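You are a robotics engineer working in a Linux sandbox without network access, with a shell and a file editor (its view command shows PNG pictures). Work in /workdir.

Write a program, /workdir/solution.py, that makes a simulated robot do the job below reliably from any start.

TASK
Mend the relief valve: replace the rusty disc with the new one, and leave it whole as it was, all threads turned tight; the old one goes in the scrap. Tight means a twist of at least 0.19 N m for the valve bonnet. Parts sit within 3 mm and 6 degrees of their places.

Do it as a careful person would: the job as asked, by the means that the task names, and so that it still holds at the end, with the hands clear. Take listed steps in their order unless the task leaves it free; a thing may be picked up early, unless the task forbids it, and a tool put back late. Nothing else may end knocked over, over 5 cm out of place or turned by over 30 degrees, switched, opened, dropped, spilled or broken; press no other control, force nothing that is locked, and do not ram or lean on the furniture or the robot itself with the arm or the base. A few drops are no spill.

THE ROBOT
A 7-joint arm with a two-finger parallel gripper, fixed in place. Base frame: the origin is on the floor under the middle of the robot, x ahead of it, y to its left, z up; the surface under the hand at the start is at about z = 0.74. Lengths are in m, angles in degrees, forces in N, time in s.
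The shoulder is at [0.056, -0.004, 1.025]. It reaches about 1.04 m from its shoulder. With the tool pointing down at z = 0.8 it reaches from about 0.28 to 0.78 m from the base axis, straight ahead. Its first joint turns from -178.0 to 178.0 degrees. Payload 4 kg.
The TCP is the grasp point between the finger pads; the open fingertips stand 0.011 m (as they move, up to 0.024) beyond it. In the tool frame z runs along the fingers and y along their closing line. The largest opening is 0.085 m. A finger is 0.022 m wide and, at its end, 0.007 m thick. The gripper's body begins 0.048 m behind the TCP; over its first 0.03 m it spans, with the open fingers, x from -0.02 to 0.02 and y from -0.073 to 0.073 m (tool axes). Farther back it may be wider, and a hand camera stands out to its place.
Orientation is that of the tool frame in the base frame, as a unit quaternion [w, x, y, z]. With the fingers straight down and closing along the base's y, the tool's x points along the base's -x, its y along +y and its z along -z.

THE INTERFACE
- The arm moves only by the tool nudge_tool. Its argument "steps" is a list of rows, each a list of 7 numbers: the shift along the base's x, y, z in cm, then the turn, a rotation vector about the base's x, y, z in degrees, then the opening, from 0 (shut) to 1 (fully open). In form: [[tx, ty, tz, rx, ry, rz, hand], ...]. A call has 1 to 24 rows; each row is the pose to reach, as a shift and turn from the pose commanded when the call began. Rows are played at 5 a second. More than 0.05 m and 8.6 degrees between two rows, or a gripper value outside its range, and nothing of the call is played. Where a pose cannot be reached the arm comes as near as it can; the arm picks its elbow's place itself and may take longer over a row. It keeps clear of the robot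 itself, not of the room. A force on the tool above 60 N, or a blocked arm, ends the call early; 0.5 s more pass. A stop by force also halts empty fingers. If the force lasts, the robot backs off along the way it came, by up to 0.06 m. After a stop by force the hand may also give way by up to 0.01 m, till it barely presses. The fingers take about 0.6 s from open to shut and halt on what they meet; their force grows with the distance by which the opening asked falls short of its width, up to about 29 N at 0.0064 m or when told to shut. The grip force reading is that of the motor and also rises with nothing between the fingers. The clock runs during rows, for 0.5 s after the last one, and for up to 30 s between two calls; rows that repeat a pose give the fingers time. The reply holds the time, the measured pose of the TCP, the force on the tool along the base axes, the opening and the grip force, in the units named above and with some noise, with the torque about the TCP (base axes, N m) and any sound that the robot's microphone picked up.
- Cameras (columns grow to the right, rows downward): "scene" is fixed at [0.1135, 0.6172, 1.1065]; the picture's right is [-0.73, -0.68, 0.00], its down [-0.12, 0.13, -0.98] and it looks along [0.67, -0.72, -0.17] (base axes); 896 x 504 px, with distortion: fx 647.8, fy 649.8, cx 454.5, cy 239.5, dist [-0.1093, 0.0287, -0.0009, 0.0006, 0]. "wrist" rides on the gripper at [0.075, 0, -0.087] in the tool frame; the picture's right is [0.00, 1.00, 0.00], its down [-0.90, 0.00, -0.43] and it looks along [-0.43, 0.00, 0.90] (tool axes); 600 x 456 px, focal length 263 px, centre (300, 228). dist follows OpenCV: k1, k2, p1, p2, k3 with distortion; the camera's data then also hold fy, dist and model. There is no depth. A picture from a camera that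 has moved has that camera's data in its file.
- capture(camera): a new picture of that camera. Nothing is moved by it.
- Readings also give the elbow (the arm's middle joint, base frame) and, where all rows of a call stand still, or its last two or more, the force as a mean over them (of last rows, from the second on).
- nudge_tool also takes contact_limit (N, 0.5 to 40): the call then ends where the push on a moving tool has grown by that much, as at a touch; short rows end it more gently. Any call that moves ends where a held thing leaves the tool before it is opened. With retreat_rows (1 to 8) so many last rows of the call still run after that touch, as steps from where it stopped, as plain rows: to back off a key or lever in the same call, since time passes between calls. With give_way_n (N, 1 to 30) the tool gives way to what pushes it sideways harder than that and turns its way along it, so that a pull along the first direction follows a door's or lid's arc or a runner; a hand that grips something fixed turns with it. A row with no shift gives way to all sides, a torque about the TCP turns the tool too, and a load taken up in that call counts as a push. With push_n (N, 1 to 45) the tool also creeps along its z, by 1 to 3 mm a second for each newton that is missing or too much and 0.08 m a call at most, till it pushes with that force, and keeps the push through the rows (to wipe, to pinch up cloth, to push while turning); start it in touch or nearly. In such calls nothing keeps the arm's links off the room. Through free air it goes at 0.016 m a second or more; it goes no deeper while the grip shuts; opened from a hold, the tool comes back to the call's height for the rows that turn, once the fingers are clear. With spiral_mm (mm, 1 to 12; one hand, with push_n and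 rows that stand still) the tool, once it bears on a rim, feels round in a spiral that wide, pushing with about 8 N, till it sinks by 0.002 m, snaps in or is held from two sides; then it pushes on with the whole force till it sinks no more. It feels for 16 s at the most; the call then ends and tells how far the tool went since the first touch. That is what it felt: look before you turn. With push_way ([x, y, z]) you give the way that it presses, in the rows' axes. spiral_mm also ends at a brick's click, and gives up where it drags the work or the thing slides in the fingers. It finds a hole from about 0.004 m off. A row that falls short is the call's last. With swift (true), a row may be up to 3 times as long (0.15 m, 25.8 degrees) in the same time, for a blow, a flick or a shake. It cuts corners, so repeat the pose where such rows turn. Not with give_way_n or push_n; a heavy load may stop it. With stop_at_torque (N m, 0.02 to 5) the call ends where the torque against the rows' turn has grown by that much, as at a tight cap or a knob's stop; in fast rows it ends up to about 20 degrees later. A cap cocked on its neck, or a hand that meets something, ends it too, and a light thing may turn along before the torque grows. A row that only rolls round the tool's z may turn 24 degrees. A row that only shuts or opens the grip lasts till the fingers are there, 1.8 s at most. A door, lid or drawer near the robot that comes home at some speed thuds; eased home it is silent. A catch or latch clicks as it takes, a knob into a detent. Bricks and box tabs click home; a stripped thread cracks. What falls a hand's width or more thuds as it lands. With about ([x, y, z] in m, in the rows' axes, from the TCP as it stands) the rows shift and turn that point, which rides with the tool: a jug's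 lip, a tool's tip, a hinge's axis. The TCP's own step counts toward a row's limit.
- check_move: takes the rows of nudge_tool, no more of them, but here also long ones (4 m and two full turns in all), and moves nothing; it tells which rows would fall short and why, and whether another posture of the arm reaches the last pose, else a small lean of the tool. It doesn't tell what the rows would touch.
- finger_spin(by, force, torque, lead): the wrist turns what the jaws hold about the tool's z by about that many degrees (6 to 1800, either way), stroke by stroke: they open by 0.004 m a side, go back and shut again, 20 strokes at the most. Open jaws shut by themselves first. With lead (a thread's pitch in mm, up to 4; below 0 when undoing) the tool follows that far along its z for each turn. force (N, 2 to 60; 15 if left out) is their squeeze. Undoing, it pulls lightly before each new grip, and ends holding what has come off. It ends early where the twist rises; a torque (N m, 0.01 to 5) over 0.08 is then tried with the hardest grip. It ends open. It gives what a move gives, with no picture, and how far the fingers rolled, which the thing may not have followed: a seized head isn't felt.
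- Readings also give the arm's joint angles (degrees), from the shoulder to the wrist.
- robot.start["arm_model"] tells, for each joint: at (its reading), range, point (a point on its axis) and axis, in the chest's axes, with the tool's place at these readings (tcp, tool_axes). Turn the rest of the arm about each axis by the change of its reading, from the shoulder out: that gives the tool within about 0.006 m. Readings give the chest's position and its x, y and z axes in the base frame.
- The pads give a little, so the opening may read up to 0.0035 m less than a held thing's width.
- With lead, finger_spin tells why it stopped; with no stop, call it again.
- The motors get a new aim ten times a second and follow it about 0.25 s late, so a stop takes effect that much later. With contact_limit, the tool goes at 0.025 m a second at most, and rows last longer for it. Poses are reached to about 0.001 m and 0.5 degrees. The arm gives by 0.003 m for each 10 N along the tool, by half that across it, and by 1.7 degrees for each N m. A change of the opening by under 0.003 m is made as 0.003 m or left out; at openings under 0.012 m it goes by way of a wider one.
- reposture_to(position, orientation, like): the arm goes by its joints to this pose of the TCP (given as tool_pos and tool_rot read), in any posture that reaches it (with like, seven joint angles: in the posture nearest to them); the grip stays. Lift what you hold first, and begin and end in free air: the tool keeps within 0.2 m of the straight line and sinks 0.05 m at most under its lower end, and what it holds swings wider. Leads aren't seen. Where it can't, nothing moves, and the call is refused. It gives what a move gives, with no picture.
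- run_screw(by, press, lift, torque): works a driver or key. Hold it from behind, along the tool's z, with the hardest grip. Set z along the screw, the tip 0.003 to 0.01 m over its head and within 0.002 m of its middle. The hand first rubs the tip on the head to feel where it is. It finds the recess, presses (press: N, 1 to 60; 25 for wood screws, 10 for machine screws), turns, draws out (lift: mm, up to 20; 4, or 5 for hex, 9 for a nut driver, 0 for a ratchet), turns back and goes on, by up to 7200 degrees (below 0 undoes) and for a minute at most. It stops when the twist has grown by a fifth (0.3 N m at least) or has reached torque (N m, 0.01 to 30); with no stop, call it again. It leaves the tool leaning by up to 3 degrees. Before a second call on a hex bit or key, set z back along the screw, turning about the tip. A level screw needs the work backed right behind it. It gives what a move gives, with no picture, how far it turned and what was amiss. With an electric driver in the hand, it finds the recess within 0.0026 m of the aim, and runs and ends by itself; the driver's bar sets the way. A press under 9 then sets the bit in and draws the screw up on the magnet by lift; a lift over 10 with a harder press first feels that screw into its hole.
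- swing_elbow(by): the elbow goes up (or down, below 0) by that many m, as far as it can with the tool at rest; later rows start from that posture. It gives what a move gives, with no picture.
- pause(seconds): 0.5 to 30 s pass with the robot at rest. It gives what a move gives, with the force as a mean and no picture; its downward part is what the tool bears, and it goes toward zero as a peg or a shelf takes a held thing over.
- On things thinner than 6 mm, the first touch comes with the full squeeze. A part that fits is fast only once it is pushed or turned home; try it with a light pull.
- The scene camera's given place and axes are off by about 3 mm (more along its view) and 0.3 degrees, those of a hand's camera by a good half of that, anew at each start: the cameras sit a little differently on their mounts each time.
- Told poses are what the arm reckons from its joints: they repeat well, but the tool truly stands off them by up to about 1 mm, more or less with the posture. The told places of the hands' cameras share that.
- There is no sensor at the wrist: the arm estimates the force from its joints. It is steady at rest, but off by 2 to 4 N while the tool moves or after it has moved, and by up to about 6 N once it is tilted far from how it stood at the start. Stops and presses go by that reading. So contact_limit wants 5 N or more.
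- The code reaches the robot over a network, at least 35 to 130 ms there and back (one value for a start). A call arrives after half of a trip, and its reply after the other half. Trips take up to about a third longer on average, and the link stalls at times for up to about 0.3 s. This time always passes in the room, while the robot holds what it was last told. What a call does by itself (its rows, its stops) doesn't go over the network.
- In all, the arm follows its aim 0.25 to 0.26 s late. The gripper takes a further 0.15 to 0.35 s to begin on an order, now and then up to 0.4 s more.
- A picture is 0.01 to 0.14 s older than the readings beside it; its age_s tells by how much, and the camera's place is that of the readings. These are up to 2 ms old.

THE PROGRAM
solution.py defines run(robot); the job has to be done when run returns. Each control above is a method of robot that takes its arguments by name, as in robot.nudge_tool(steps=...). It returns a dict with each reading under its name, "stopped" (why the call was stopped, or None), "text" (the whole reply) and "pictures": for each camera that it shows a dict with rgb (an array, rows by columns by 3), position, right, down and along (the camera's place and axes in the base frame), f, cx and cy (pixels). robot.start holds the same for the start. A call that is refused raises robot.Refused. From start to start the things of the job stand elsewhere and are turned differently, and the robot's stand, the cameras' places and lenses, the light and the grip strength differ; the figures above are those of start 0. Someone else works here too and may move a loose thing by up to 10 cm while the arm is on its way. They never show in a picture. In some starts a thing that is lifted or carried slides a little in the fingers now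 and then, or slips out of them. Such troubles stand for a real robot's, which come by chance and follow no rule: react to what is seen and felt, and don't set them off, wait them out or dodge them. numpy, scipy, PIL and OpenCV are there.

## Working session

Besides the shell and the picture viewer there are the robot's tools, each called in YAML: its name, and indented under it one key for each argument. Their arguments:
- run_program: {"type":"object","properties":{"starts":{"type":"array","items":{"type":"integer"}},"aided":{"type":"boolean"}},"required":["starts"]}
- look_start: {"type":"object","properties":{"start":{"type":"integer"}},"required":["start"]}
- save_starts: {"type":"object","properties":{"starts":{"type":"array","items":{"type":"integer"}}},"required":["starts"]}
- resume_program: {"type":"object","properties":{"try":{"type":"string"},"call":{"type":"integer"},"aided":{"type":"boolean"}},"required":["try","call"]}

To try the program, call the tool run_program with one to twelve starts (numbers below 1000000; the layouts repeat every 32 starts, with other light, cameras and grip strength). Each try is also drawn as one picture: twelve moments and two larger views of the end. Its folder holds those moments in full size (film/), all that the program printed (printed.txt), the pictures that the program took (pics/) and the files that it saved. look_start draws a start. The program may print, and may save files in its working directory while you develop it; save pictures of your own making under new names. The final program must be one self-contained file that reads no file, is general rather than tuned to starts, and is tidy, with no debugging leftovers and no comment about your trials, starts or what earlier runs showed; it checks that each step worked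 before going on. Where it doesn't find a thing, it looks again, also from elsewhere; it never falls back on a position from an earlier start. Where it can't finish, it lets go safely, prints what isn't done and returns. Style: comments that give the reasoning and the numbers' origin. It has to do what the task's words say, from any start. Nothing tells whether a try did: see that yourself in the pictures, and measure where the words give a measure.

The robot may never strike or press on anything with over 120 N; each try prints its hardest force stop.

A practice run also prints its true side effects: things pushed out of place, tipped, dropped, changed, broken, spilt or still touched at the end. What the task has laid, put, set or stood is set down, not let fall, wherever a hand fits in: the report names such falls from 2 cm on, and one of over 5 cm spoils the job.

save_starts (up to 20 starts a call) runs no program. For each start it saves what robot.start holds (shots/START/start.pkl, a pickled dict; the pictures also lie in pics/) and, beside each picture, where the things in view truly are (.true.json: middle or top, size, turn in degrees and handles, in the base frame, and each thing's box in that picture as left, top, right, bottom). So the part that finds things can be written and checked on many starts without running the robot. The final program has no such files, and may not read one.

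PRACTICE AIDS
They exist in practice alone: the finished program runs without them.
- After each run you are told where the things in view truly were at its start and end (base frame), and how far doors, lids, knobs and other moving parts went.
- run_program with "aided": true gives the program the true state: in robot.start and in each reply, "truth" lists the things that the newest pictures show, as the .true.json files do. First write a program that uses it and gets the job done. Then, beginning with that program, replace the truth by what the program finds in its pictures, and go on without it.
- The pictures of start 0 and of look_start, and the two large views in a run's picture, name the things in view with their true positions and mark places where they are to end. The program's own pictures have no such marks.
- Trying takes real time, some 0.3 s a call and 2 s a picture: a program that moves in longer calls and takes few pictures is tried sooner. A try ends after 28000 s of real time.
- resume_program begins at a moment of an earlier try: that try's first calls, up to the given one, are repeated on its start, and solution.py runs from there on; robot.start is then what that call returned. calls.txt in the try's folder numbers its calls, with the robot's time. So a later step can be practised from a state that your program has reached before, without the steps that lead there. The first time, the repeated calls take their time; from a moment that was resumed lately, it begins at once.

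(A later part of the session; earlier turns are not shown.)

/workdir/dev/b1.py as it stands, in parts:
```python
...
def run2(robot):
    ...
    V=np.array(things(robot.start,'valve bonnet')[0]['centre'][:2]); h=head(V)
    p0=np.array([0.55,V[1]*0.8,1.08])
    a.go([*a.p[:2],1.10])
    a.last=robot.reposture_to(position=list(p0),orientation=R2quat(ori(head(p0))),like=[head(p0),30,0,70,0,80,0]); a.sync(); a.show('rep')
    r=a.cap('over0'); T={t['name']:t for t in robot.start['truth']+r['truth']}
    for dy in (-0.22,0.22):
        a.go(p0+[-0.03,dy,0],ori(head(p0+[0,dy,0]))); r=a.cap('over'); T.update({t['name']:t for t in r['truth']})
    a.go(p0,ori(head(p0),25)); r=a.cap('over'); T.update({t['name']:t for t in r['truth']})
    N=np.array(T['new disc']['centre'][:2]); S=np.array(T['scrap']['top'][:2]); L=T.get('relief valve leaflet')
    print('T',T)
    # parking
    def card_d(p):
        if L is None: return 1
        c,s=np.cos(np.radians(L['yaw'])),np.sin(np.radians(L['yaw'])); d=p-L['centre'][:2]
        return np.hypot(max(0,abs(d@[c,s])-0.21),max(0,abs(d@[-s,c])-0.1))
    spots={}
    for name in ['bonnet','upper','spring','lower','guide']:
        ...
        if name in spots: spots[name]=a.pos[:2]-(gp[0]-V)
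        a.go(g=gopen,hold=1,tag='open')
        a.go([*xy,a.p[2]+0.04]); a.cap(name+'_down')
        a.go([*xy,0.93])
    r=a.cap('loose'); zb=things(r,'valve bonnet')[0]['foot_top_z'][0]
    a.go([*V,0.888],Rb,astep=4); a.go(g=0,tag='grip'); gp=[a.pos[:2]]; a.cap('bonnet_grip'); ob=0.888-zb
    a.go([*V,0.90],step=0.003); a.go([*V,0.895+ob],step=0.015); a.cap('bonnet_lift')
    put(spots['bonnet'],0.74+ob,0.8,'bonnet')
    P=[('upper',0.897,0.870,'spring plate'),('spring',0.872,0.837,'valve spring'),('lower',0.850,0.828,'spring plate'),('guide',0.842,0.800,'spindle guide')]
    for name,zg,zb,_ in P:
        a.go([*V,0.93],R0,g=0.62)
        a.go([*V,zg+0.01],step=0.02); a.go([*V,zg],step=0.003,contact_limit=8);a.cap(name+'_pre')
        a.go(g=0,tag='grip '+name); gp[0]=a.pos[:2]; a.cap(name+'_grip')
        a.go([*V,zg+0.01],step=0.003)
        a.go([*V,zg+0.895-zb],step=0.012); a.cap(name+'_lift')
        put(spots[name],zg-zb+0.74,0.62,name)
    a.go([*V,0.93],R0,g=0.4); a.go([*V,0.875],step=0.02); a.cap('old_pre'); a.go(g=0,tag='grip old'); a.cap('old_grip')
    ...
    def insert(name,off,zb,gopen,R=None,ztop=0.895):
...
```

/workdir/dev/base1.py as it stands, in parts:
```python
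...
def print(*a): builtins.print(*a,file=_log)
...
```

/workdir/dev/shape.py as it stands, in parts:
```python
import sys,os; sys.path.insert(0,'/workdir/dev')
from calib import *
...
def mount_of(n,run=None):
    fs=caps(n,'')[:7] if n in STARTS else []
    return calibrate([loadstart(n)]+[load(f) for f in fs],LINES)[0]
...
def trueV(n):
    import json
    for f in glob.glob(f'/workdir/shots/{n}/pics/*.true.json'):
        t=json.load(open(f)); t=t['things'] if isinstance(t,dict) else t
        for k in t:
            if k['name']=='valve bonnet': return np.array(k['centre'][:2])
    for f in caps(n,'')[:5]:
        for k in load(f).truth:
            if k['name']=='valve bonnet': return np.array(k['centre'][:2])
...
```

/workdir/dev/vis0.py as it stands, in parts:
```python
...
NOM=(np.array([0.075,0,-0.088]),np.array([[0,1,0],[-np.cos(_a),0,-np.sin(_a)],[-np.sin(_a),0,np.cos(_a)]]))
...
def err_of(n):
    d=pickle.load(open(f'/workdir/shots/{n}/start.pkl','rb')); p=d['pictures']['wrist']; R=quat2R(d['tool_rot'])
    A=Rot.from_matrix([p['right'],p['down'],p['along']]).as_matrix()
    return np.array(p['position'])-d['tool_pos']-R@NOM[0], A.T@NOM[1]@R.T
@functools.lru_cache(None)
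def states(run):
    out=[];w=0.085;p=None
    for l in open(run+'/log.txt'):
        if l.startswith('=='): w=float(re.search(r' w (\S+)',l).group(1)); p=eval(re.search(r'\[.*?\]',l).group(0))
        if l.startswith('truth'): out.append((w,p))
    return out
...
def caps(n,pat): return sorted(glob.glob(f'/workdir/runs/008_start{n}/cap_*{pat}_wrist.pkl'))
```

View /tmp/a.png

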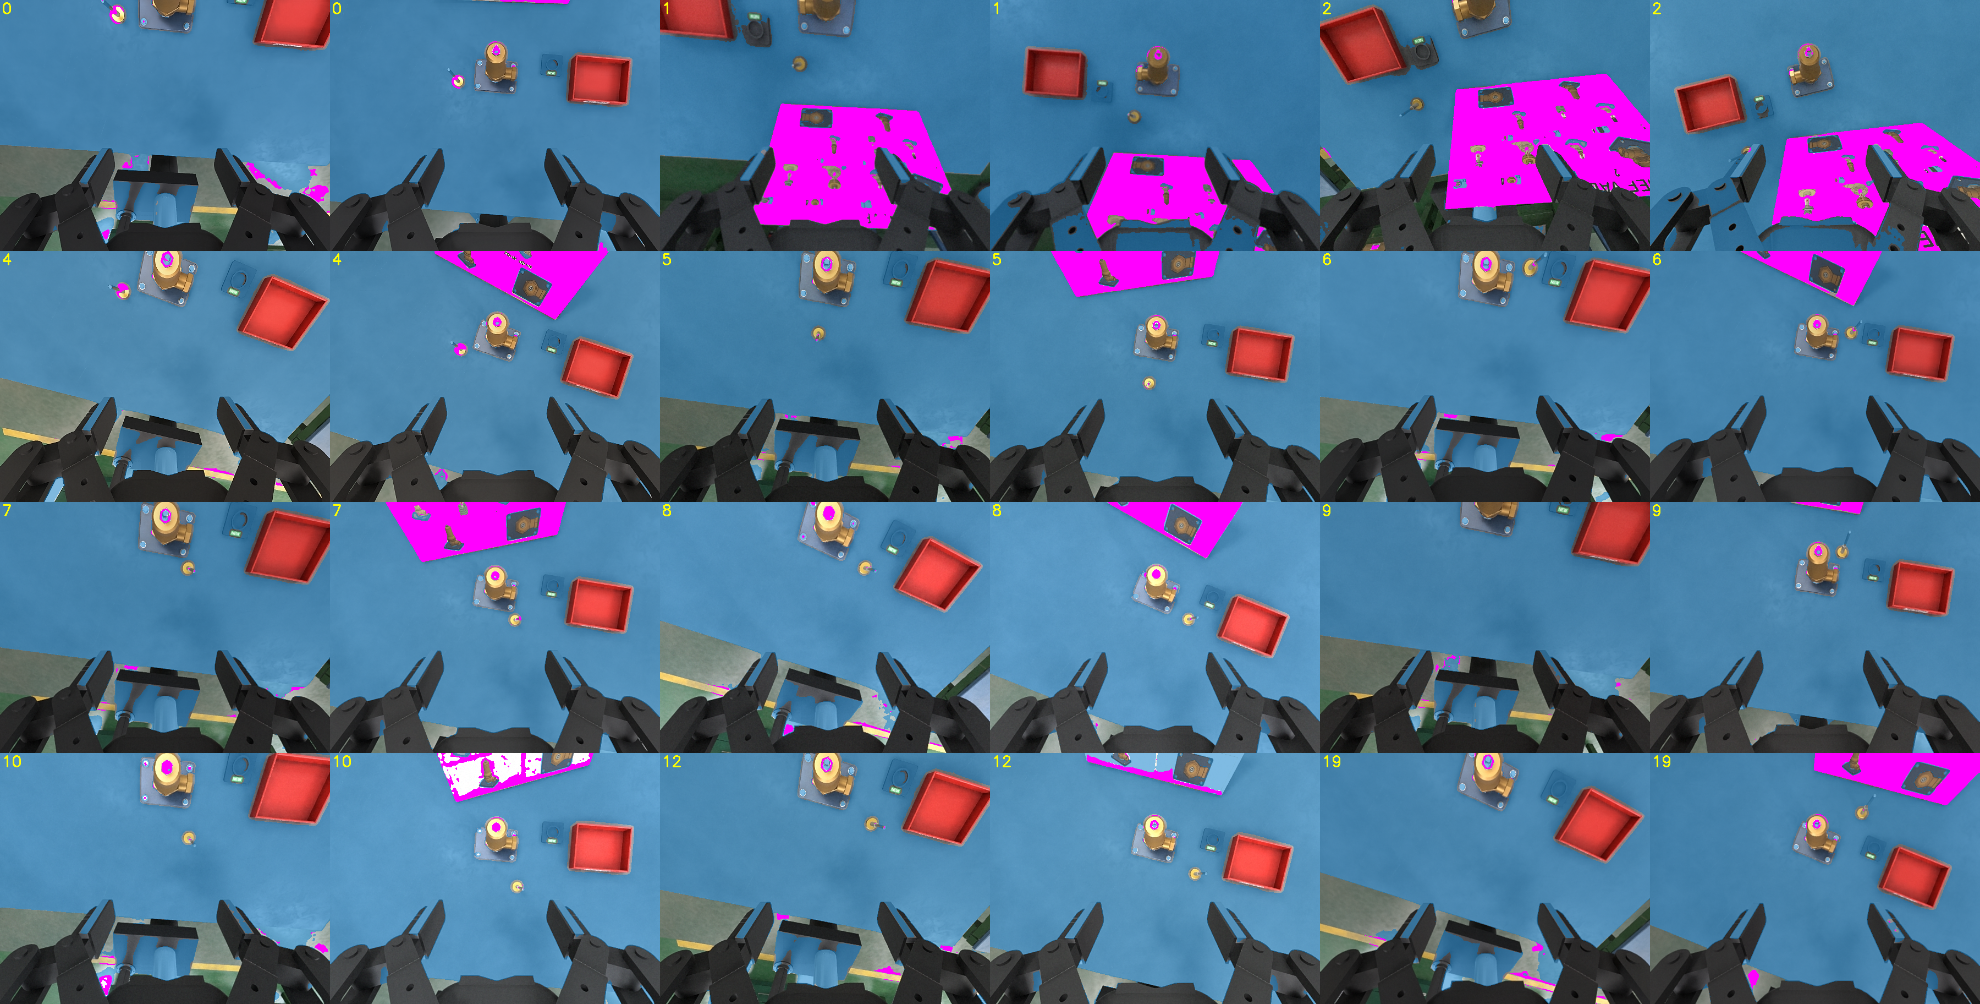

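```bash
mkdir -p /workdir/src && cd /workdir && cat > src/a_vision.py <<'E'
"""Mend the relief valve: swap its rusty disc for the new one.

The valve is a stack on the disc's stem (guide, lower spring plate, spring, upper spring plate)
under a screwed bonnet. The program unscrews the bonnet, stands each part on a free spot of the
table, puts the rusty disc in the scrap tray, builds the stack up again on the new disc and
screws the bonnet tight.

Everything is found with the wrist camera, by laying the outlines of the parts over its
pictures. Each transfer is a loop of "look where the part is, do the next right thing with it",
so a part that was moved, has slid or has fallen is dealt with by the same code.

Lengths are in m and angles in degrees; tables of dimensions are in mm.
"""
from collections import namedtuple

import cv2
import numpy as np
from scipy import ndimage
from scipy.spatial.transform import Rotation

MM = 0.001
UP = np.array([0.0, 0.0, 1.0])
TABLE = 0.740  # height of the work surface, from the robot's description

# Every part is round, so a point and a direction say all about how it lies.
Pose = namedtuple("Pose", "base axis")


def unit(v):
    return v / np.linalg.norm(v)


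def length(v):
    return float(np.linalg.norm(v))


def toward(azimuth, lean=90.0):
    """Unit vector that leans from the vertical towards the given compass direction."""
    a, t = np.radians([azimuth, lean])
    return np.array([np.cos(a) * np.sin(t), np.sin(a) * np.sin(t), np.cos(t)])


def azimuth_of(v):
    return float(np.degrees(np.arctan2(v[1], v[0])))


def lean_of(axis):
    return float(np.degrees(np.arccos(np.clip(axis[2], -1, 1))))


def wrap(angle):
    return (angle + 180.0) % 360.0 - 180.0


def frame_of(axis):
    """Some rotation matrix whose third column is the axis."""
    side = unit(np.cross(axis, [1, 0, 0] if abs(axis[0]) < 0.9 else [0, 1, 0]))
    return np.column_stack([side, np.cross(axis, side), axis])


def ring(radius, height, count):
    a = np.linspace(0, 2 * np.pi, count, endpoint=False)
    return np.column_stack([radius * np.cos(a), radius * np.sin(a), np.full(count, height)])


def lattice(reach, step):
    """All shifts within +-reach (x, y, z, in mm) in the given steps, in m."""
    ticks = [np.arange(-(r // step), r // step + 0.5) * step * MM for r in reach]
    return np.stack(np.meshgrid(*ticks), -1).reshape(-1, 3)


def fingertip(width):
    """How far the fingertips stand beyond the TCP at an opening.

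    The fingers swing on 57 mm links; that gives the stated 11 mm open and 24 mm shut.
    """
    swing = np.arcsin((width / 2 - 0.006) / 0.057)
    return 0.0243 - 0.057 * (1 - np.cos(swing))


# --------------------------------------------------------------------------------------------
# Pictures
# --------------------------------------------------------------------------------------------

# The wrist camera's nominal place, and its right, down and along axes, in the tool frame.
Mount = namedtuple("Mount", "place axes")
NOMINAL_MOUNT = Mount(np.array([0.075, 0.0, -0.088]),
                      np.array([[0.0, 1.0, 0.0], toward(180, 115.46), toward(180, 25.46)]))

# Hue range, least and most saturation, least and most brightness of each material, after the
# picture has been divided by the colour of the grey table. The ranges lie wide around what
# the materials measure: brass 32-42 deg, paint 136, rust 12-17, tray 2, base plate 216.
COLOURS = {
    "brass": (22, 65, 0.25, 1.0, 0.2, 9.0),
    "green": (100, 170, 0.22, 1.0, 0.1, 9.0),
    "patina": (80, 190, 0.08, 0.6, 0.1, 2.0),
    "rust": (2, 24, 0.3, 1.0, 0.08, 1.6),
    "red": (-20, 10, 0.45, 1.0, 0.2, 9.0),
    "blue": (195, 240, 0.15, 1.0, 0.2, 9.0),
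    "steel": (-20, 340, 0.0, 0.2, 0.3, 9.0),
    "table": (-20, 340, 0.0, 0.055, 0.45, 1.5),
    "paper": (20, 80, 0.055, 0.22, 1.05, 9.0),
}


def table_colour(pictures):
    """The colour that most of the pictures show above the fingers, which is the table's."""
    pixels = np.vstack([cv2.blur(p[:260], (5, 5))[::4, ::4].reshape(-1, 3) for p in pictures])
    pixels = pixels + 1.0
    colour = np.median(pixels, axis=0)
    for _ in range(3):
        ratio = pixels / colour
        tint = np.abs(ratio / ratio.mean(1, keepdims=True) - 1).max(1)
        colour = np.median(pixels[tint <= max(0.04, np.quantile(tint, 0.2))], axis=0)
    return colour


class View:
    """One wrist picture with the pose and opening of the hand that took it."""

    def __init__(self, picture, tcp, tool, width, white, mount):
        self.tcp, self.tool, self.width = tcp, tool, width
        self.place(mount)
        self.focal = picture["f"]
        self.centre = np.array([picture["cx"], picture["cy"]]) - 0.5
        self.size = np.array(picture["rgb"].shape[1::-1])
        image = (picture["rgb"] / white).astype(np.float32)
        self.hsv = cv2.cvtColor(cv2.GaussianBlur(image, (0, 0), 1.5), cv2.COLOR_RGB2HSV)
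        self.glare = cv2.blur(picture["rgb"], (3, 3)).min(2) > 235
        # Edges are taken from brightness and two colour differences together, because brass
        # and grey steel can be just as bright as the table.
        r, g, b = image.transpose(2, 0, 1)
        channels = np.dstack([(r + g + b) / 3, 0.8 * (r - b), g - (r + b) / 2])
        channels = cv2.GaussianBlur(channels, (0, 0), 0.7)
        self.gx = cv2.Sobel(channels, -1, 1, 0, scale=1 / 8)
        self.gy = cv2.Sobel(channels, -1, 0, 1, scale=1 / 8)
        # An edge counts half when it is 2.5 times as steep as this picture's grain.
        self.faint = 2.5 * float(np.median(np.linalg.norm(self.gx[:260], axis=2))) + 0.008
        self.maps = {}

    def place(self, mount):
        self.eye = self.tcp + self.tool @ mount.place
        self.axes = mount.axes @ self.tool.T

    def pixels(self, points):
        q = (points - self.eye) @ self.axes.T
        return self.centre + self.focal * q[..., :2] / np.maximum(q[..., 2:], MM)

    def on_level(self, pixels, height):
        """Where the rays through the pixels meet a level plane."""
        flat = (np.asarray(pixels, float) - self.centre) / self.focal
        ray = np.concatenate([flat, np.ones_like(flat[..., :1])], -1) @ self.axes
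        return self.eye + ray * (height - self.eye[2]) / np.minimum(ray[..., 2:], -0.05)

    def sees(self, points):
        """Which points are in the picture and not behind the hand."""
        uv = self.pixels(points)
        # The palm fills the picture from row 392 down.
        seen = (uv > 3).all(1) & (uv < [self.size[0] - 4, 392]).all(1)
        local, eye = (points - self.tcp) @ self.tool, (self.eye - self.tcp) @ self.tool
        # Follow each line of sight through four slices of the 22 mm wide fingers, which
        # thicken from the tip and end in the wide knuckles 30 mm farther back.
        for x in (0.012, 0.004, -0.004, -0.012):
            t = (x - local[:, 0]) / (eye[0] - local[:, 0] + 1e-9)
            cut = local + t[:, None] * (eye - local)
            back = fingertip(self.width) + 0.5 * MM - cut[:, 2]
            out = np.abs(cut[:, 1]) - self.width / 2 + 0.5 * MM
            thickness = np.where(back > 0.03, 1.0, 0.010 + 0.3 * back)
            seen &= ~((t > 0) & (t < 1) & (back > 0) & (out > 0) & (out < thickness))
        return seen

    def colour(self, name):
        """1 where the picture has the material's colour, else 0."""
        if name not in self.maps:
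            h0, h1, s0, s1, v0, v1 = COLOURS[name]
            h, s, v = self.hsv.transpose(2, 0, 1)
            h = np.where(h > 340, h - 360, h)
            mask = (h >= h0) & (h <= h1) & (s >= s0) & (s <= s1) & (v >= v0) & (v <= v1)
            if name in ("brass", "paper"):
                mask |= self.glare
            self.maps[name] = mask.astype(np.float32)
        return self.maps[name]

    def lines(self, blur):
        """Edge directions as (cos 2a, sin 2a), so that a line's two sides count alike."""
        if blur not in self.maps:
            xx, yy, xy = ((a * b).sum(2) for a, b in
                          ((self.gx, self.gx), (self.gy, self.gy), (self.gx, self.gy)))
            power = xx + yy
            crest = power / (cv2.dilate(power, np.ones((3, 3))) + 1e-9)
            field = np.dstack([xx - yy, 2 * xy]) * (crest / (power + self.faint ** 2))[..., None]
            # Blurring lets a coarse search feel an edge from farther off; the factor makes up
            # for what it takes from the height of a crest about 0.9 px wide.
            self.maps[blur] = cv2.GaussianBlur(field, (0, 0), blur) * np.hypot(1, blur / 0.9)
        return self.maps[blur]

    def read(self, image, points):
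        """The image's values at a two-dimensional array of points."""
        return cv2.remap(image, self.pixels(points).astype(np.float32), None, cv2.INTER_LINEAR)

    def normals(self, points, tangents):
        along = self.pixels(points + 0.1 * MM * tangents) - self.pixels(points)
        along /= np.linalg.norm(along, axis=1, keepdims=True) + 1e-12
        return along[:, ::-1] * [1, -1]

    def agreement(self, points, tangents, shifts, blur):
        """For each shift of an outline, the summed agreement of the picture's edges with it."""
        nx, ny = self.normals(points, tangents).T
        twice = np.column_stack([nx * nx - ny * ny, 2 * nx * ny])
        return np.einsum("snk,nk->s", self.read(self.lines(blur), points + shifts[:, None]), twice)

    def misfit(self, points, tangents, reach):
        """Looks across an outline for the nearest edge, up to reach pixels away.

        Gives for each point the edge's offset in pixels, a weight from 0 to 1, and how the
        offset changes when the point moves.
        """
        normal = self.normals(points, tangents)
        steps = np.arange(-reach - 0.5, reach + 0.51, 0.5)
        slope = 0
        for aside in (-1, 0, 1):
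            start = self.pixels(points) + aside * normal[:, ::-1] * [-1, 1]
            at = (start[:, None] + steps[:, None] * normal[:, None]).astype(np.float32)
            slope = (slope + cv2.remap(self.gx, at, None, cv2.INTER_CUBIC) * normal[:, None, :1]
                     + cv2.remap(self.gy, at, None, cv2.INTER_CUBIC) * normal[:, None, 1:])
        slope = np.linalg.norm(slope, axis=2) / 3
        inner = slope[:, 1:-1]
        crest = (inner >= slope[:, :-2]) & (inner > slope[:, 2:])
        nearness = np.exp(-0.5 * (steps[1:-1] / (0.6 * reach)) ** 2)
        row, best = np.arange(len(points)), np.argmax(crest * np.sqrt(inner) * nearness, axis=1)
        a, b, c = (slope[row, best + k] for k in range(3))
        offset = steps[best + 1] + 0.25 * np.clip((a - c) / np.minimum(a - 2 * b + c, -1e-9), -1, 1)
        weight = crest[row, best] * b ** 2 / (b ** 2 + self.faint ** 2)
        weight = weight / (1 + (offset / (0.45 * reach)) ** 2) ** 2
        q = (points - self.eye) @ self.axes.T
        change = np.column_stack([normal, -(normal * q[:, :2]).sum(1) / q[:, 2]])
        return offset, weight, (change * self.focal / q[:, 2:]) @ self.axes


# Sharp edges of the open hand that the camera always sees, measured on the gripper (tool frame,
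# mm, mirrored in y): the pad's far side, its end, and three edges of the palm's plate.
HAND_EDGES = [((-10.62, 42.5, 6.0), (-10.7, 42.5, -24.0), 16),
              ((7.0, 42.5, 10.32), (-6.0, 42.5, 10.39), 8),
              ((8.91, 9.0, -48.0), (8.91, 14.8, -48.0), 8),
              ((8.45, 7.0, -48.0), (5.87, 1.5, -48.0), 8),
              ((8.2, 15.81, -48.0), (5.0, 16.59, -48.0), 3)]


def calibrate(views):
    """Finds how the camera sits on the hand from where it sees the open fingers.

    Its stated place is off by some 2 mm, and a spring plate has only 0.55 mm play on the stem.
    """
    points, tangents = [], []
    for start, end, count in HAND_EDGES:
        for mirror in ([MM, MM, MM], [MM, -MM, MM]):
            points.append(np.linspace(start, end, count) * mirror)
            tangents.append(np.tile(unit(points[-1][-1] - points[-1][0]), (count, 1)))
    points, tangents = np.vstack(points), np.vstack(tangents)
    spread = np.array([2 * MM] * 3 + [np.radians(0.3)] * 3)  # the stated errors
    shifts = lattice((6, 6, 6), 0.6)
    score = -0.3 * ((shifts / spread[0]) ** 2).sum(1)
    for view in views:
        view.place(NOMINAL_MOUNT)
        score += view.agreement(view.tcp + points @ view.tool.T, tangents @ view.tool.T,
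                                -shifts @ view.tool.T, 0.7) / len(views)
    error = np.concatenate([shifts[np.argmax(score)], np.zeros(3)])

    def mount():
        turn = Rotation.from_rotvec(error[3:]).as_matrix()
        return Mount(NOMINAL_MOUNT.place + error[:3], NOMINAL_MOUNT.axes @ turn.T)

    for reach in (3, 2, 1.5):
        normal, pull = np.diag(spread ** -2), -error / spread ** 2
        for view in views:
            view.place(mount())
            offset, weight, change = view.misfit(view.tcp + points @ view.tool.T,
                                                 tangents @ view.tool.T, reach)
            change = change @ view.tool
            change = -np.hstack([change, np.cross(points - mount().place, change)])
            weighted = change.T * weight / 0.5 ** 2 / len(views)  # edges are good to 0.5 px
            normal, pull = normal + weighted @ change, pull + weighted @ offset
        error += np.linalg.solve(normal, pull)
    for view in views:
        view.place(mount())
    return mount()


# --------------------------------------------------------------------------------------------
# Shapes, and fitting them to pictures
# --------------------------------------------------------------------------------------------

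class Shape:
    """A turned part: tubes (inner radius, outer radius, from, to, material) along its axis,
    and the circles (radius, height) that show as edges."""

    def __init__(self, tubes, rims):
        self.tubes = np.array([t[:4] for t in tubes]) * MM
        self.materials = [t[4] for t in tubes]
        self.rims = np.array(rims) * MM
        self.height = self.tubes[:, 3].max()
        self.radius = self.tubes[:, 1].max()

    def lowest(self, axis):
        """Height of the part's lowest point over its base point."""
        ends = self.tubes[:, 2:] * axis[2]
        return float((ends.min(1) - self.tubes[:, 1] * np.hypot(*axis[:2])).min())

    def hides(self, pose, points, eye):
        """Which points are hidden from the eye. Tubes are shrunk by 0.7 mm for this, so that
        they don't hide their own edges."""
        frame = frame_of(pose.axis)
        start, skin = (points - pose.base) @ frame, 0.7 * MM
        way = (eye - points) @ frame + 1e-9
        nearest = -(start[:, :2] * way[:, :2]).sum(1) / (way[:, :2] ** 2).sum(1)
        hidden = np.zeros(len(points), bool)
        for inner, outer, low, high in self.tubes:
            ends = (np.array([[low + skin], [high - skin]]) - start[:, 2]) / way[:, 2]
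            enter, leave = np.maximum(ends.min(0), 0), np.minimum(ends.max(0), 1)
            at = np.stack([enter, leave, np.clip(nearest, enter, leave)])[..., None]
            radii = np.linalg.norm(start[:, :2] + at * way[:, :2], axis=2)
            hidden |= ((leave > enter) & (radii[2] < outer - skin)
                       & (radii[:2].max(0) > inner + skin * (inner > 0)))
        return hidden

    def outline(self, pose, view):
        """Points and tangents on the rims and the tubes' sides, about 2.5 px apart."""
        frame = frame_of(pose.axis)
        eye = (view.eye - pose.base) @ frame
        step = 2.5 * length(eye) / view.focal
        points = [ring(r, z, max(12, int(2 * np.pi * r / step))) for r, z in self.rims]
        tangents = [np.cross(UP, p) / r for p, (r, _) in zip(points, self.rims)]
        off_axis = np.hypot(*eye[:2])
        for _, radius, low, high in self.tubes[self.tubes[:, 1] < off_axis / 1.2]:
            count = int((high - low) * off_axis / length(eye - low * UP) / step)
            heights = low + (np.arange(count) + 0.5) * (high - low) / max(count, 1)
            graze = np.degrees(np.arccos(radius / off_axis))
            for side in (graze, -graze):
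                points.append(radius * toward(azimuth_of(eye) + side) + heights[:, None] * UP)
                tangents.append(np.tile(UP, (count, 1)))
        return pose.base + np.vstack(points) @ frame.T, np.vstack(tangents) @ frame.T

    def surface(self, pose):
        """Points on the end faces and sides of the tubes, with the material of each."""
        points, materials = [], []
        for (inner, outer, low, high), material in zip(self.tubes, self.materials):
            count = int(np.clip(outer / MM, 4, 12))
            rings = [(0.25 * inner + 0.75 * outer, z) for z in (low, high)]
            rings += [(outer - 0.5 * MM, low + f * (high - low)) for f in (0.3, 0.7)]
            points += [ring(r, z, count) for r, z in rings]
            materials += [material] * 4 * count
        return pose.base + np.vstack(points) @ frame_of(pose.axis).T, np.array(materials)


class Sighting(namedtuple("Sighting", "pose edges colour count")):
    """How well a pose agrees with the pictures: the mean agreement of the edges along count
    outline points (about 0.7 for a part, 0 for clutter) and the share of the right colour."""

    @property
    def merit(self):
        # A longer outline agrees by chance less often.
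        return (self.edges - 0.2) * np.sqrt(self.count) * self.colour


NOTHING = Sighting(None, 0.0, 0.0, 0)


class Match:
    """Holds a shape against some views; others are (shape, pose) pairs that may hide it."""

    def __init__(self, shape, views, others=()):
        self.shape, self.views, self.others = shape, views, list(others)

    def visible(self, view, pose, points):
        seen = view.sees(points) & ~self.shape.hides(pose, points, view.eye)
        sight = unit(pose.base - view.eye)
        for shape, where in self.others:
            aside = length(np.cross(where.base - view.eye, sight))
            if aside < shape.height + shape.radius + self.shape.height + self.shape.radius:
                seen &= ~shape.hides(where, points, view.eye)
        return seen

    def outlines(self, pose):
        for view in self.views:
            points, tangents = self.shape.outline(pose, view)
            seen = self.visible(view, pose, points)
            if seen.sum() >= 8:
                yield view, points[seen], tangents[seen]

    def scan(self, pose, shifts=np.zeros((1, 3)), blur=0.7):
        """The best sighting among the shifted copies of a pose."""
        edges, colour, count, spots = np.zeros(len(shifts)), np.zeros(len(shifts)), 0, 0
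        surface, materials = self.shape.surface(pose)
        for view, points, tangents in self.outlines(pose):
            edges += view.agreement(points, tangents, shifts, blur)
            count += len(points)
            seen = self.visible(view, pose, surface)
            spots += seen.sum()
            for material in set(materials[seen]):
                at = surface[seen & (materials == material)] + shifts[:, None]
                colour += view.read(view.colour(material), at).sum(1)
        if not spots:
            return NOTHING
        best = np.argmax(edges * colour)
        return Sighting(Pose(pose.base + shifts[best], pose.axis),
                        edges[best] / count, colour[best] / spots, count)

    def fit(self, pose, play, frame=np.eye(3)):
        """Refines a pose by least squares on the edges.

        play holds how far the middle of the part may be off along the frame's axes (mm) and
        how far it may be turned about them (degrees).
        """
        spread = np.concatenate([np.multiply(play[:3], MM), np.radians(play[3:])])
        half = self.shape.height / 2
        first, error = Pose(pose.base + half * pose.axis, pose.axis), np.zeros(6)
        for reach in (3, 2.5, 2, 1.5, 1.5):
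            normal, pull = np.diag(spread ** -2), -error / spread ** 2
            for view, points, tangents in self.outlines(pose):
                offset, weight, change = view.misfit(points, tangents, reach)
                turn = np.cross(points - pose.base - half * pose.axis, change)
                change = np.hstack([change @ frame, turn @ frame])
                normal = normal + (change.T * weight) @ change
                pull = pull + (change.T * weight) @ offset
            error += np.linalg.solve(normal, pull)
            axis = Rotation.from_rotvec(frame @ error[3:]).apply(first.axis)
            pose = Pose(first.base + frame @ error[:3] - half * axis, axis)
        return self.scan(pose)


# The dimensions are measured on the parts. Each shape stands as it does in the valve.
LOWER_PLATE = Shape([(4, 15.8, 0, 9.5, "steel"), (4, 9, 9.5, 14, "steel")],
                    [(16, 0.7), (16, 9.1), (9.1, 10), (9, 13.7), (3.8, 13.7), (4.2, 0)])
UPPER_PLATE = Shape([(4, 9, 0, 4.5, "steel"), (4, 15.8, 4.5, 14, "steel")],
                    [(16, 13.3), (16, 4.9), (9.1, 4), (9, 0.3), (3.8, 0.3), (4.2, 14)])
GUIDE = Shape([(5.8, 19, 0, 7, "brass"), (5.8, 22.3, 7, 16.4, "brass"),
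               (5.8, 10, 16.4, 26, "brass")],
              [(19, 0.3), (5.8, 0.3), (22.2, 7.5), (22.6, 16.2), (10.1, 17.1), (9.4, 26),
               (5.8, 25.3)])
SPRING = Shape([(10, 14.1, 0, 37, "green")], [(14.2, 2.5), (9.8, 0.5), (14, 36.6), (9.8, 36.7)])
NEW_DISC, RUSTY_DISC = (
    Shape([(0, 13, 0, 3, foot), (0, 14.6, 3, 8, foot), (0, 5.5, 8, 44.5, stem),
           (0, 3.45, 44.5, 102.5, stem)], [(14.7, 7.5), (5.6, 8.3), (5.6, 44.2), (3.5, 102.2)])
    for foot, stem in (("brass", "steel"), ("patina", "rust")))
BONNET = Shape([(0, 28, 0, 15, "brass"), (0, 21.5, 15, 92.4, "brass"),
                (0, 18, 92.4, 96.8, "brass"), (0, 9, 96.8, 102, "steel"),
                (0, 4, 102, 119, "steel")],
               [(28.5, 0), (27.3, 15), (21.5, 92.4), (18.1, 96.8)])
BODY = Shape([(15, 24, 8, 40, "brass"), (19.6, 27.8, 40, 57, "brass"),
              (19.6, 23.2, 57, 67.5, "brass")], [(28.1, 57.2), (23.3, 67.7), (19.6, 66.8)])
E
cat > dev/off.py <<'E'
# offline helpers: views of run 008 through the real program's classes
import sys,pickle,functools,glob,re,time,json
sys.path.insert(0,'/workdir/dev')
import vis0
exec(open('/workdir/src/a_vision.py').read())
np.set_printoptions(precision=2,suppress=True,linewidth=220)
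STARTS=vis0.STARTS; caps=vis0.caps
def raw(f):
    run,name=f.rsplit('/',1); n=int(run.split('start')[1])
    d=pickle.load(open(f,'rb')); w,p=vis0.states(run)[int(name[4:7])-1]; pic=d['pictures']['wrist']
    dp,dR=vis0.err_of(n); A=Rotation.from_matrix([pic['right'],pic['down'],pic['along']]).as_matrix()
    tool=dR.T@A.T@vis0.NOM[1]; tcp=pic['position']-dp-tool@vis0.NOM[0]
    return pic,tcp,tool,w,d.get('truth'),n
@functools.lru_cache(None)
def setup(n):
    R=[raw(f) for f in caps(n,'')[:4]]; white=table_colour([r[0]['rgb'] for r in R])
    vs=[View(*r[:4],white,NOMINAL_MOUNT) for r in R]
    return white,calibrate(vs)
def load(f):
    r=raw(f); v=View(*r[:4],*setup(r[5])); v.rgb=r[0]['rgb']; v.truth=r[4]; v.name=f.split('/')[-1][4:-10]; v.n=r[5]; return v
def draw(v,items,S=3,half=70,label='',others=()):
    uvs=[v.pixels(P) for sh,po in items for _,P,_ in Match(sh,[v],others).outlines(po)]
    allu=np.vstack(uvs) if uvs else np.zeros((0,2))
    c=np.round((allu.min(0)+allu.max(0))/2).astype(int) if len(allu) else np.array([300,228]); o=c-half
    im=cv2.warpAffine(v.rgb,np.array([[S,0,-o[0]*S],[0,S,-o[1]*S]],float),(int(2*half*S),int(2*half*S)),flags=cv2.INTER_CUBIC)
    for u in allu: cv2.circle(im,tuple(np.round((u-o)*S).astype(int).tolist()),1,(255,0,0),-1)
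    cv2.putText(im,label,(3,14),0,0.45,(0,255,255),1); return im
def sheet(ims,cols,out='/tmp/a.png'):
    ims=ims+[np.zeros_like(ims[0])]*(-len(ims)%cols)
    cv2.imwrite(out,np.vstack([np.hstack(ims[i:i+cols]) for i in range(0,len(ims),cols)])[...,::-1])
SH=dict(upper=UPPER_PLATE,lower=LOWER_PLATE,guide=GUIDE,spring=SPRING,new=NEW_DISC,old=RUSTY_DISC,bonnet=BONNET)
TN=dict(upper='spring plate',lower='spring plate',guide='spindle guide',spring='valve spring',new='new disc',old='rusty disc',bonnet='valve bonnet')
SEAT=dict(upper=0.870,spring=0.837,lower=0.828,guide=0.800,old=0.784,new=0.784,bonnet=0.802)
def trueV(n):
    for f in caps(n,'')[:5]:
        for k in raw(f)[4]:
            if k['name']=='valve bonnet': return np.array(k['centre'][:2])
E
cat > /tmp/t.py <<'E'
exec(open('/workdir/dev/off.py').read())
import shape as old
for n in STARTS:
    w,m=setup(n); mo=old.mount_of(n)
    print(n,w,(m.place-NOMINAL_MOUNT.place)*1e3,(m.place-mo[0])*1e3)
rng=np.random.default_rng(0)
for part in ['new','guide','lower','spring','upper','bonnet']:
    for n in STARTS:
        for f in caps(n,part+'_near')[-1:]:
            v=load(f); c=[t for t in v.truth if t['name']==TN[part] and np.hypot(*(np.array(t['centre'][:2])-v.tcp[:2]))<0.03]
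            if not c: print(part,n,'no truth'); continue
            b=np.array([*c[0]['centre'][:2],TABLE]); t0=time.time()
            m=Match(SH[part],[v]); g=Pose(b+[*rng.uniform(-.008,.008,2),0],UP)
            s1=m.scan(g,lattice((12,12,0),0.6)); s=m.fit(s1.pose,(3,3,.05,.05,.05,.05)); dt=time.time()-t0
            neg=m.scan(Pose(b+[0.03,0.02,0],UP),lattice((12,12,0),0.6))
            print(part,n,'err',(s.pose.base-b)[:2]*1e3,'scan',(s1.pose.base-s.pose.base)[:2]*1e3,'e %.2f c %.2f n %d merit %.1f'%(s.edges,s.colour,s.count,s.merit),'| neg e %.2f c %.2f m %.1f'%(neg.edges,neg.colour,neg.merit),'t %.2f'%dt)
E
python3 /tmp/t.py
```

```text
0 [135. 138. 143.] [ 0.83 -0.22  0.44] [-0.01  0.01 -0.02]
1 [112. 119. 126.] [ 0.14  0.22 -0.6 ] [-0.02  0.04  0.02]
2 [127. 132. 131.] [-2.01 -0.78 -0.71] [-0.07 -0.01 -0.04]
4 [157. 154. 151.] [-0.96 -1.47  0.  ] [ 0.01  0.   -0.  ]
5 [137. 142. 141.] [-1.2  -0.56  2.55] [-0.02  0.02 -0.  ]
6 [141. 145. 147.] [-1.98 -1.38 -0.74] [-0.    0.02 -0.02]
7 [139. 143. 145.] [0.12 0.89 2.04] [-0.04  0.03 -0.02]
8 [166. 172. 178.] [ 3.48 -1.35 -0.71] [ 0.02 -0.02 -0.  ]
9 [137. 137. 138.] [0.6  1.81 0.37] [-0.01  0.02 -0.01]
10 [164. 172. 178.] [-1.51 -0.96  1.57] [-0.02 -0.   -0.03]
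12 [164. 169. 169.] [-1.58 -0.14  4.61] [0.02 0.02 0.01]
19 [141. 143. 145.] [ 0.86 -0.67  2.43] [-0.01  0.04 -0.  ]
new 0 err [ 0.14 -0.21] scan [0.25 0.12] e 0.68 c 0.91 n 106 merit 4.5 | neg e 0.07 c 0.46 m -0.6 t 0.05
new 1 no truth
new 2 err [ 0.33 -0.43] scan [ 0.13 -0.1 ] e 0.62 c 0.91 n 104 merit 3.9 | neg e 0.08 c 0.43 m -0.5 t 0.05
new 4 err [0.19 0.01] scan [ 0.02 -0.01] e 0.64 c 0.91 n 105 merit 4.1 | neg e 0.06 c 0.39 m -0.5 t 0.04
new 5 err [0.12 0.25] scan [-0.21 -0.18] e 0.66 c 0.91 n 106 merit 4.3 | neg e 0.05 c 0.46 m -0.7 t 0.05
new 6 err [ 0.37 -0.38] scan [0.32 0.14] e 0.67 c 0.91 n 104 merit 4.3 | neg e 0.04 c 0.39 m -0.6 t 0.05
new 7 no truth
new 8 err [-0.14  0.11] scan [0.39 0.33] e 0.67 c 0.91 n 107 merit 4.4 | neg e 0.06 c 0.44 m -0.6 t 0.05
new 10 no truth
new 12 err [-0.19  0.4 ] scan [-0.09 -0.06] e 0.65 c 0.91 n 109 merit 4.3 | neg e 0.07 c 0.31 m -0.4 t 0.05
new 19 no truth
guide 0 err [-0.56  0.32] scan [ 0.04 -0.11] e 0.70 c 1.00 n 206 merit 7.2 | neg e 0.05 c 0.36 m -0.8 t 0.06
guide 2 err [0.31 0.17] scan [ 0.1 -0.1] e 0.69 c 1.00 n 206 merit 7.0 | neg e 0.00 c 0.04 m -0.1 t 0.06
guide 4 err [-0.47  0.44] scan [0.27 0.13] e 0.71 c 1.00 n 206 merit 7.4 | neg e 0.05 c 0.44 m -1.0 t 0.06
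guide 5 err [-0.39 -0.43] scan [ 0.05 -0.18] e 0.74 c 1.00 n 208 merit 7.7 | neg e 0.01 c 0.45 m -1.3 t 0.06
guide 6 err [-0.04 -0.17] scan [-0.23  0.12] e 0.71 c 1.00 n 207 merit 7.4 | neg e 0.05 c 0.44 m -0.9 t 0.06
guide 7 no truth
guide 8 err [ 0.37 -0.08] scan [0.28 0.02] e 0.73 c 1.00 n 206 merit 7.6 | neg e 0.05 c 0.48 m -1.1 t 0.06
guide 10 no truth
guide 12 err [ 0.05 -0.1 ] scan [ 0.11 -0.  ] e 0.74 c 1.00 n 210 merit 7.8 | neg e 0.03 c 0.45 m -1.1 t 0.06
guide 19 no truth
lower 2 err [0.36 0.68] scan [ 0.2  -0.07] e 0.49 c 1.00 n 183 merit 3.9 | neg e 0.02 c 1.00 m -2.5 t 0.06
lower 4 err [-0.46 -0.04] scan [-0.13  0.07] e 0.58 c 1.00 n 183 merit 5.2 | neg e 0.06 c 1.00 m -1.9 t 0.05
lower 6 err [ 1.66 -0.06] scan [-0.3  0. ] e 0.59 c 0.98 n 183 merit 5.1 | neg e 0.05 c 1.00 m -2.1 t 0.05
lower 7 no truth
lower 8 err [ 0.7  -0.36] scan [ 0.3  -0.28] e 0.59 c 1.00 n 176 merit 5.1 | neg e 0.05 c 1.00 m -2.1 t 0.05
lower 10 no truth
lower 19 no truth
spring 2 err [0.12 0.23] scan [0.26 0.01] e 0.68 c 1.00 n 140 merit 5.7 | neg e 0.05 c 0.19 m -0.4 t 0.04
spring 4 err [-0.23  0.83] scan [-0.02 -0.11] e 0.70 c 0.99 n 143 merit 5.9 | neg e 0.11 c 0.23 m -0.3 t 0.04
spring 6 err [ 0.15 -0.42] scan [-0.21 -0.03] e 0.73 c 1.00 n 143 merit 6.3 | neg e 0.01 c 0.17 m -0.4 t 0.05
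spring 7 no truth
spring 8 err [-0.04 -0.61] scan [-0.25 -0.18] e 0.70 c 1.00 n 139 merit 5.8 | neg e 0.09 c 0.21 m -0.3 t 0.04
spring 10 no truth
spring 19 no truth
upper 2 err [0.51 0.26] scan [ 0.16 -0.02] e 0.60 c 1.00 n 120 merit 4.4 | neg e 0.12 c 1.00 m -0.9 t 0.04
upper 4 err [-0.22 -0.57] scan [0.06 0.14] e 0.58 c 1.00 n 121 merit 4.2 | neg e 0.03 c 1.00 m -1.9 t 0.10
upper 6 err [ 0.61 -0.44] scan [-0.07 -0.24] e 0.62 c 1.00 n 121 merit 4.6 | neg e 0.07 c 1.00 m -1.5 t 0.08
upper 8 no truth
upper 10 no truth
upper 19 no truth
bonnet 2 err [-0.72 -0.08] scan [-0.09  0.11] e 0.53 c 0.95 n 238 merit 4.9 | neg e 0.02 c 0.46 m -1.2 t 0.11
bonnet 4 err [-1.15  0.15] scan [-0.03 -0.02] e 0.64 c 0.85 n 244 merit 5.8 | neg e 0.09 c 0.27 m -0.5 t 0.10
bonnet 6 err [ 0.19 -0.3 ] scan [0.19 0.11] e 0.64 c 0.88 n 243 merit 6.0 | neg e 0.06 c 0.29 m -0.6 t 0.06
bonnet 10 err [-0.79 -0.54] scan [-0.   -0.12] e 0.60 c 0.88 n 244 merit 5.5 | neg e 0.03 c 0.31 m -0.8 t 0.07
bonnet 19 err [-1.92 -0.35] scan [ 0.01 -0.21] e 0.64 c 0.83 n 239 merit 5.7 | neg e 0.10 c 0.29 m -0.4 t 0.07
```

```bash
cd /workdir && cat > /tmp/t.py <<'E'
exec(open('/workdir/dev/off.py').read())
ORDER=['upper','spring','lower','guide','old']
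def stack(V,names): return [(BODY,Pose(np.array([*V,TABLE]),UP))]+[(SH[k],Pose(np.array([*V,SEAT[k]]),UP)) for k in names]
for i,part in enumerate(ORDER):
    E=[];G=[];S=[];L=[];X=[]
    for n in STARTS:
        V=trueV(n); b=np.array([*V,SEAT[part]]); oth=stack(V,ORDER[i+1:])
        if not caps(n,part+'_pre'): continue
        v=load(caps(n,part+'_pre')[0]); m=Match(SH[part],[v],oth)
        s=m.fit(m.scan(Pose(b,UP),lattice((4,4,0),0.5)).pose,(3,3,.05,.05,.05,.05)); E.append((s.pose.base-b)[:2]*1e3); S.append((s.edges,s.colour))
        v=load(caps(n,part+'_grip')[0]); m=Match(SH[part],[v],oth)
        g=m.fit(m.scan(Pose(b,UP),lattice((4,4,0),0.5)).pose,(3,3,.05,.05,.05,.05)); G.append([*(v.tool.T@(g.pose.base-v.tcp))[:2]*1e3,*(g.pose.base-b)[:2]*1e3,g.edges,g.colour])
        hb=v.tool.T@(g.pose.base-v.tcp); ha=v.tool.T@g.pose.axis
        for nm in ('_lift','_carried','_low'):
            if not caps(n,part+nm): continue
            v=load(caps(n,part+nm)[0]); po=Pose(v.tcp+v.tool@hb,v.tool@ha); m=Match(SH[part],[v]); h=m.fit(po,(3,3,.05,.05,.05,.05),v.tool)
            L.append([*(v.tool.T@(h.pose.base-po.base))[:2]*1e3,h.edges,h.colour])
        # the part is gone: what does it score?
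        if i<4 and caps(n,ORDER[i+1]+'_pre'):
            v=load(caps(n,ORDER[i+1]+'_pre')[0]); m=Match(SH[part],[v],oth); x=m.scan(Pose(b,UP),lattice((3,3,0),0.5)); X.append((x.edges,x.colour))
    E,G,S,L,X=map(np.array,(E,G,S,L,X))
    print(part,'pre err mean',E.mean(0),'sd',E.std(0),'max',np.abs(E).max(0),'edges/col min',S.min(0),'mean',S.mean(0))
    print('   grip: hold mean',G.mean(0),'sd',G.std(0),'min',G.min(0)[4:])
    print('   carried: mean',L.mean(0),'sd',L.std(0),'max',np.abs(L).max(0)[:2],'min',L.min(0)[2:])
    if len(X): print('   gone: max',X.max(0),'prod max',(X[:,0]*X[:,1]).max())
# valve
for nm,z in (('bon',0.7985),('bonlow',0.7985),('loose',0.803),('empty',None)):
    E=[]
    for n in STARTS:
        V=trueV(n)
        if not caps(n,'_'+nm): continue
        for vs in ([load(caps(n,'_'+nm)[0])],[load(f) for f in caps(n,'_'+nm)]):
            b=np.array([*V,z or TABLE]); m=Match(BONNET if z else BODY,vs)
            s=m.fit(m.scan(Pose(b,UP),lattice((6,6,0),0.5)).pose,(3,3,.05,.05,.05,.05)); E.append([*(s.pose.base-b)[:2]*1e3,s.edges,s.colour])
    E=np.array(E)
    for k in (0,1): print(nm,k,'mean',E[k::2].mean(0),'sd',E[k::2].std(0),'max',np.abs(E[k::2]).max(0)[:2],'min',E[k::2].min(0)[2:])
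E
python3 /tmp/t.py
```

```text
upper pre err mean [-0.2  -0.26] sd [0.43 0.38] max [1.29 0.95] edges/col min [0.51 1.  ] mean [0.62 1.  ]
   grip: hold mean [-0.39  0.02 -0.18 -0.16  0.58  1.  ] sd [0.49 0.1  0.38 0.33 0.04 0.01] min [0.51 0.97]
   carried: mean [-0.06  0.01  0.54  0.99] sd [0.08 0.07 0.03 0.02] max [0.22 0.15] min [0.47 0.95]
   gone: max [0.19 0.55] prod max 0.09368013473845885
spring pre err mean [ 0.21 -0.13] sd [0.46 0.34] max [1.01 0.86] edges/col min [0.58 0.87] mean [0.61 0.91]
   grip: hold mean [-0.07 -0.    0.16 -0.03  0.49  0.9 ] sd [0.44 0.07 0.46 0.5  0.03 0.03] min [0.45 0.85]
   carried: mean [-0.03 -0.01  0.53  0.91] sd [0.07 0.02 0.02 0.05] max [0.2  0.07] min [0.48 0.8 ]
   gone: max [0.1  0.04] prod max 0.004151195988954192
lower pre err mean [ 0.38 -0.19] sd [0.47 0.38] max [1.14 1.1 ] edges/col min [0.48 0.82] mean [0.57 0.87]
   grip: hold mean [ 0.15  0.    0.39 -0.07  0.49  0.89] sd [0.41 0.07 0.44 0.27 0.04 0.03] min [0.39 0.86]
   carried: mean [-0.03 -0.    0.5   0.99] sd [0.03 0.02 0.04 0.01] max [0.11 0.06] min [0.4  0.96]
   gone: max [0.08 0.22] prod max 0.009367494459906787
guide pre err mean [-0.18 -0.24] sd [0.49 0.33] max [1.44 0.61] edges/col min [0.55 1.  ] mean [0.59 1.  ]
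   grip: hold mean [-0.44  0.06 -0.18 -0.2   0.51  0.99] sd [0.38 0.07 0.44 0.34 0.02 0.01] min [0.47 0.95]
   carried: mean [ 0.02 -0.02  0.65  1.  ] sd [0.06 0.08 0.04 0.01] max [0.19 0.14] min [0.57 0.97]
   gone: max [0.36 0.78] prod max 0.25768602257319284
old pre err mean [-0.07 -0.01] sd [0.57 0.41] max [1.41 0.95] edges/col min [0.49 0.54] mean [0.55 0.62]
   grip: hold mean [-0.59  0.09 -0.23 -0.11  0.48  0.57] sd [0.53 0.23 0.56 0.46 0.02 0.04] min [0.44 0.51]
   carried: mean [ 0.2  -0.04  0.59  0.73] sd [0.26 0.17 0.05 0.09] max [0.93 0.31] min [0.5 0.6]
bon 0 mean [-0.04 -0.23  0.62  0.89] sd [0.34 0.34 0.03 0.02] max [0.85 0.79] min [0.58 0.83]
bon 1 mean [ 0.34 -0.19  0.58  0.88] sd [0.5  0.32 0.02 0.01] max [1.51 0.66] min [0.54 0.86]
bonlow 0 mean [0.56 0.1  0.57 0.89] sd [0.29 0.37 0.02 0.02] max [1.05 0.6 ] min [0.54 0.86]
bonlow 1 mean [0.56 0.1  0.57 0.89] sd [0.29 0.37 0.02 0.02] max [1.05 0.6 ] min [0.54 0.86]
loose 0 mean [-0.27 -0.12  0.56  0.87] sd [0.53 0.43 0.02 0.02] max [1.46 1.03] min [0.52 0.85]
loose 1 mean [-0.24 -0.15  0.57  0.88] sd [0.48 0.41 0.02 0.02] max [1.36 1.02] min [0.54 0.86]
empty 0 mean [-0.09 -0.07  0.75  0.85] sd [0.54 0.62 0.04 0.01] max [1.41 1.36] min [0.65 0.82]
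empty 1 mean [-0.09 -0.07  0.75  0.85] sd [0.54 0.62 0.04 0.01] max [1.41 1.36] min [0.65 0.82]
```

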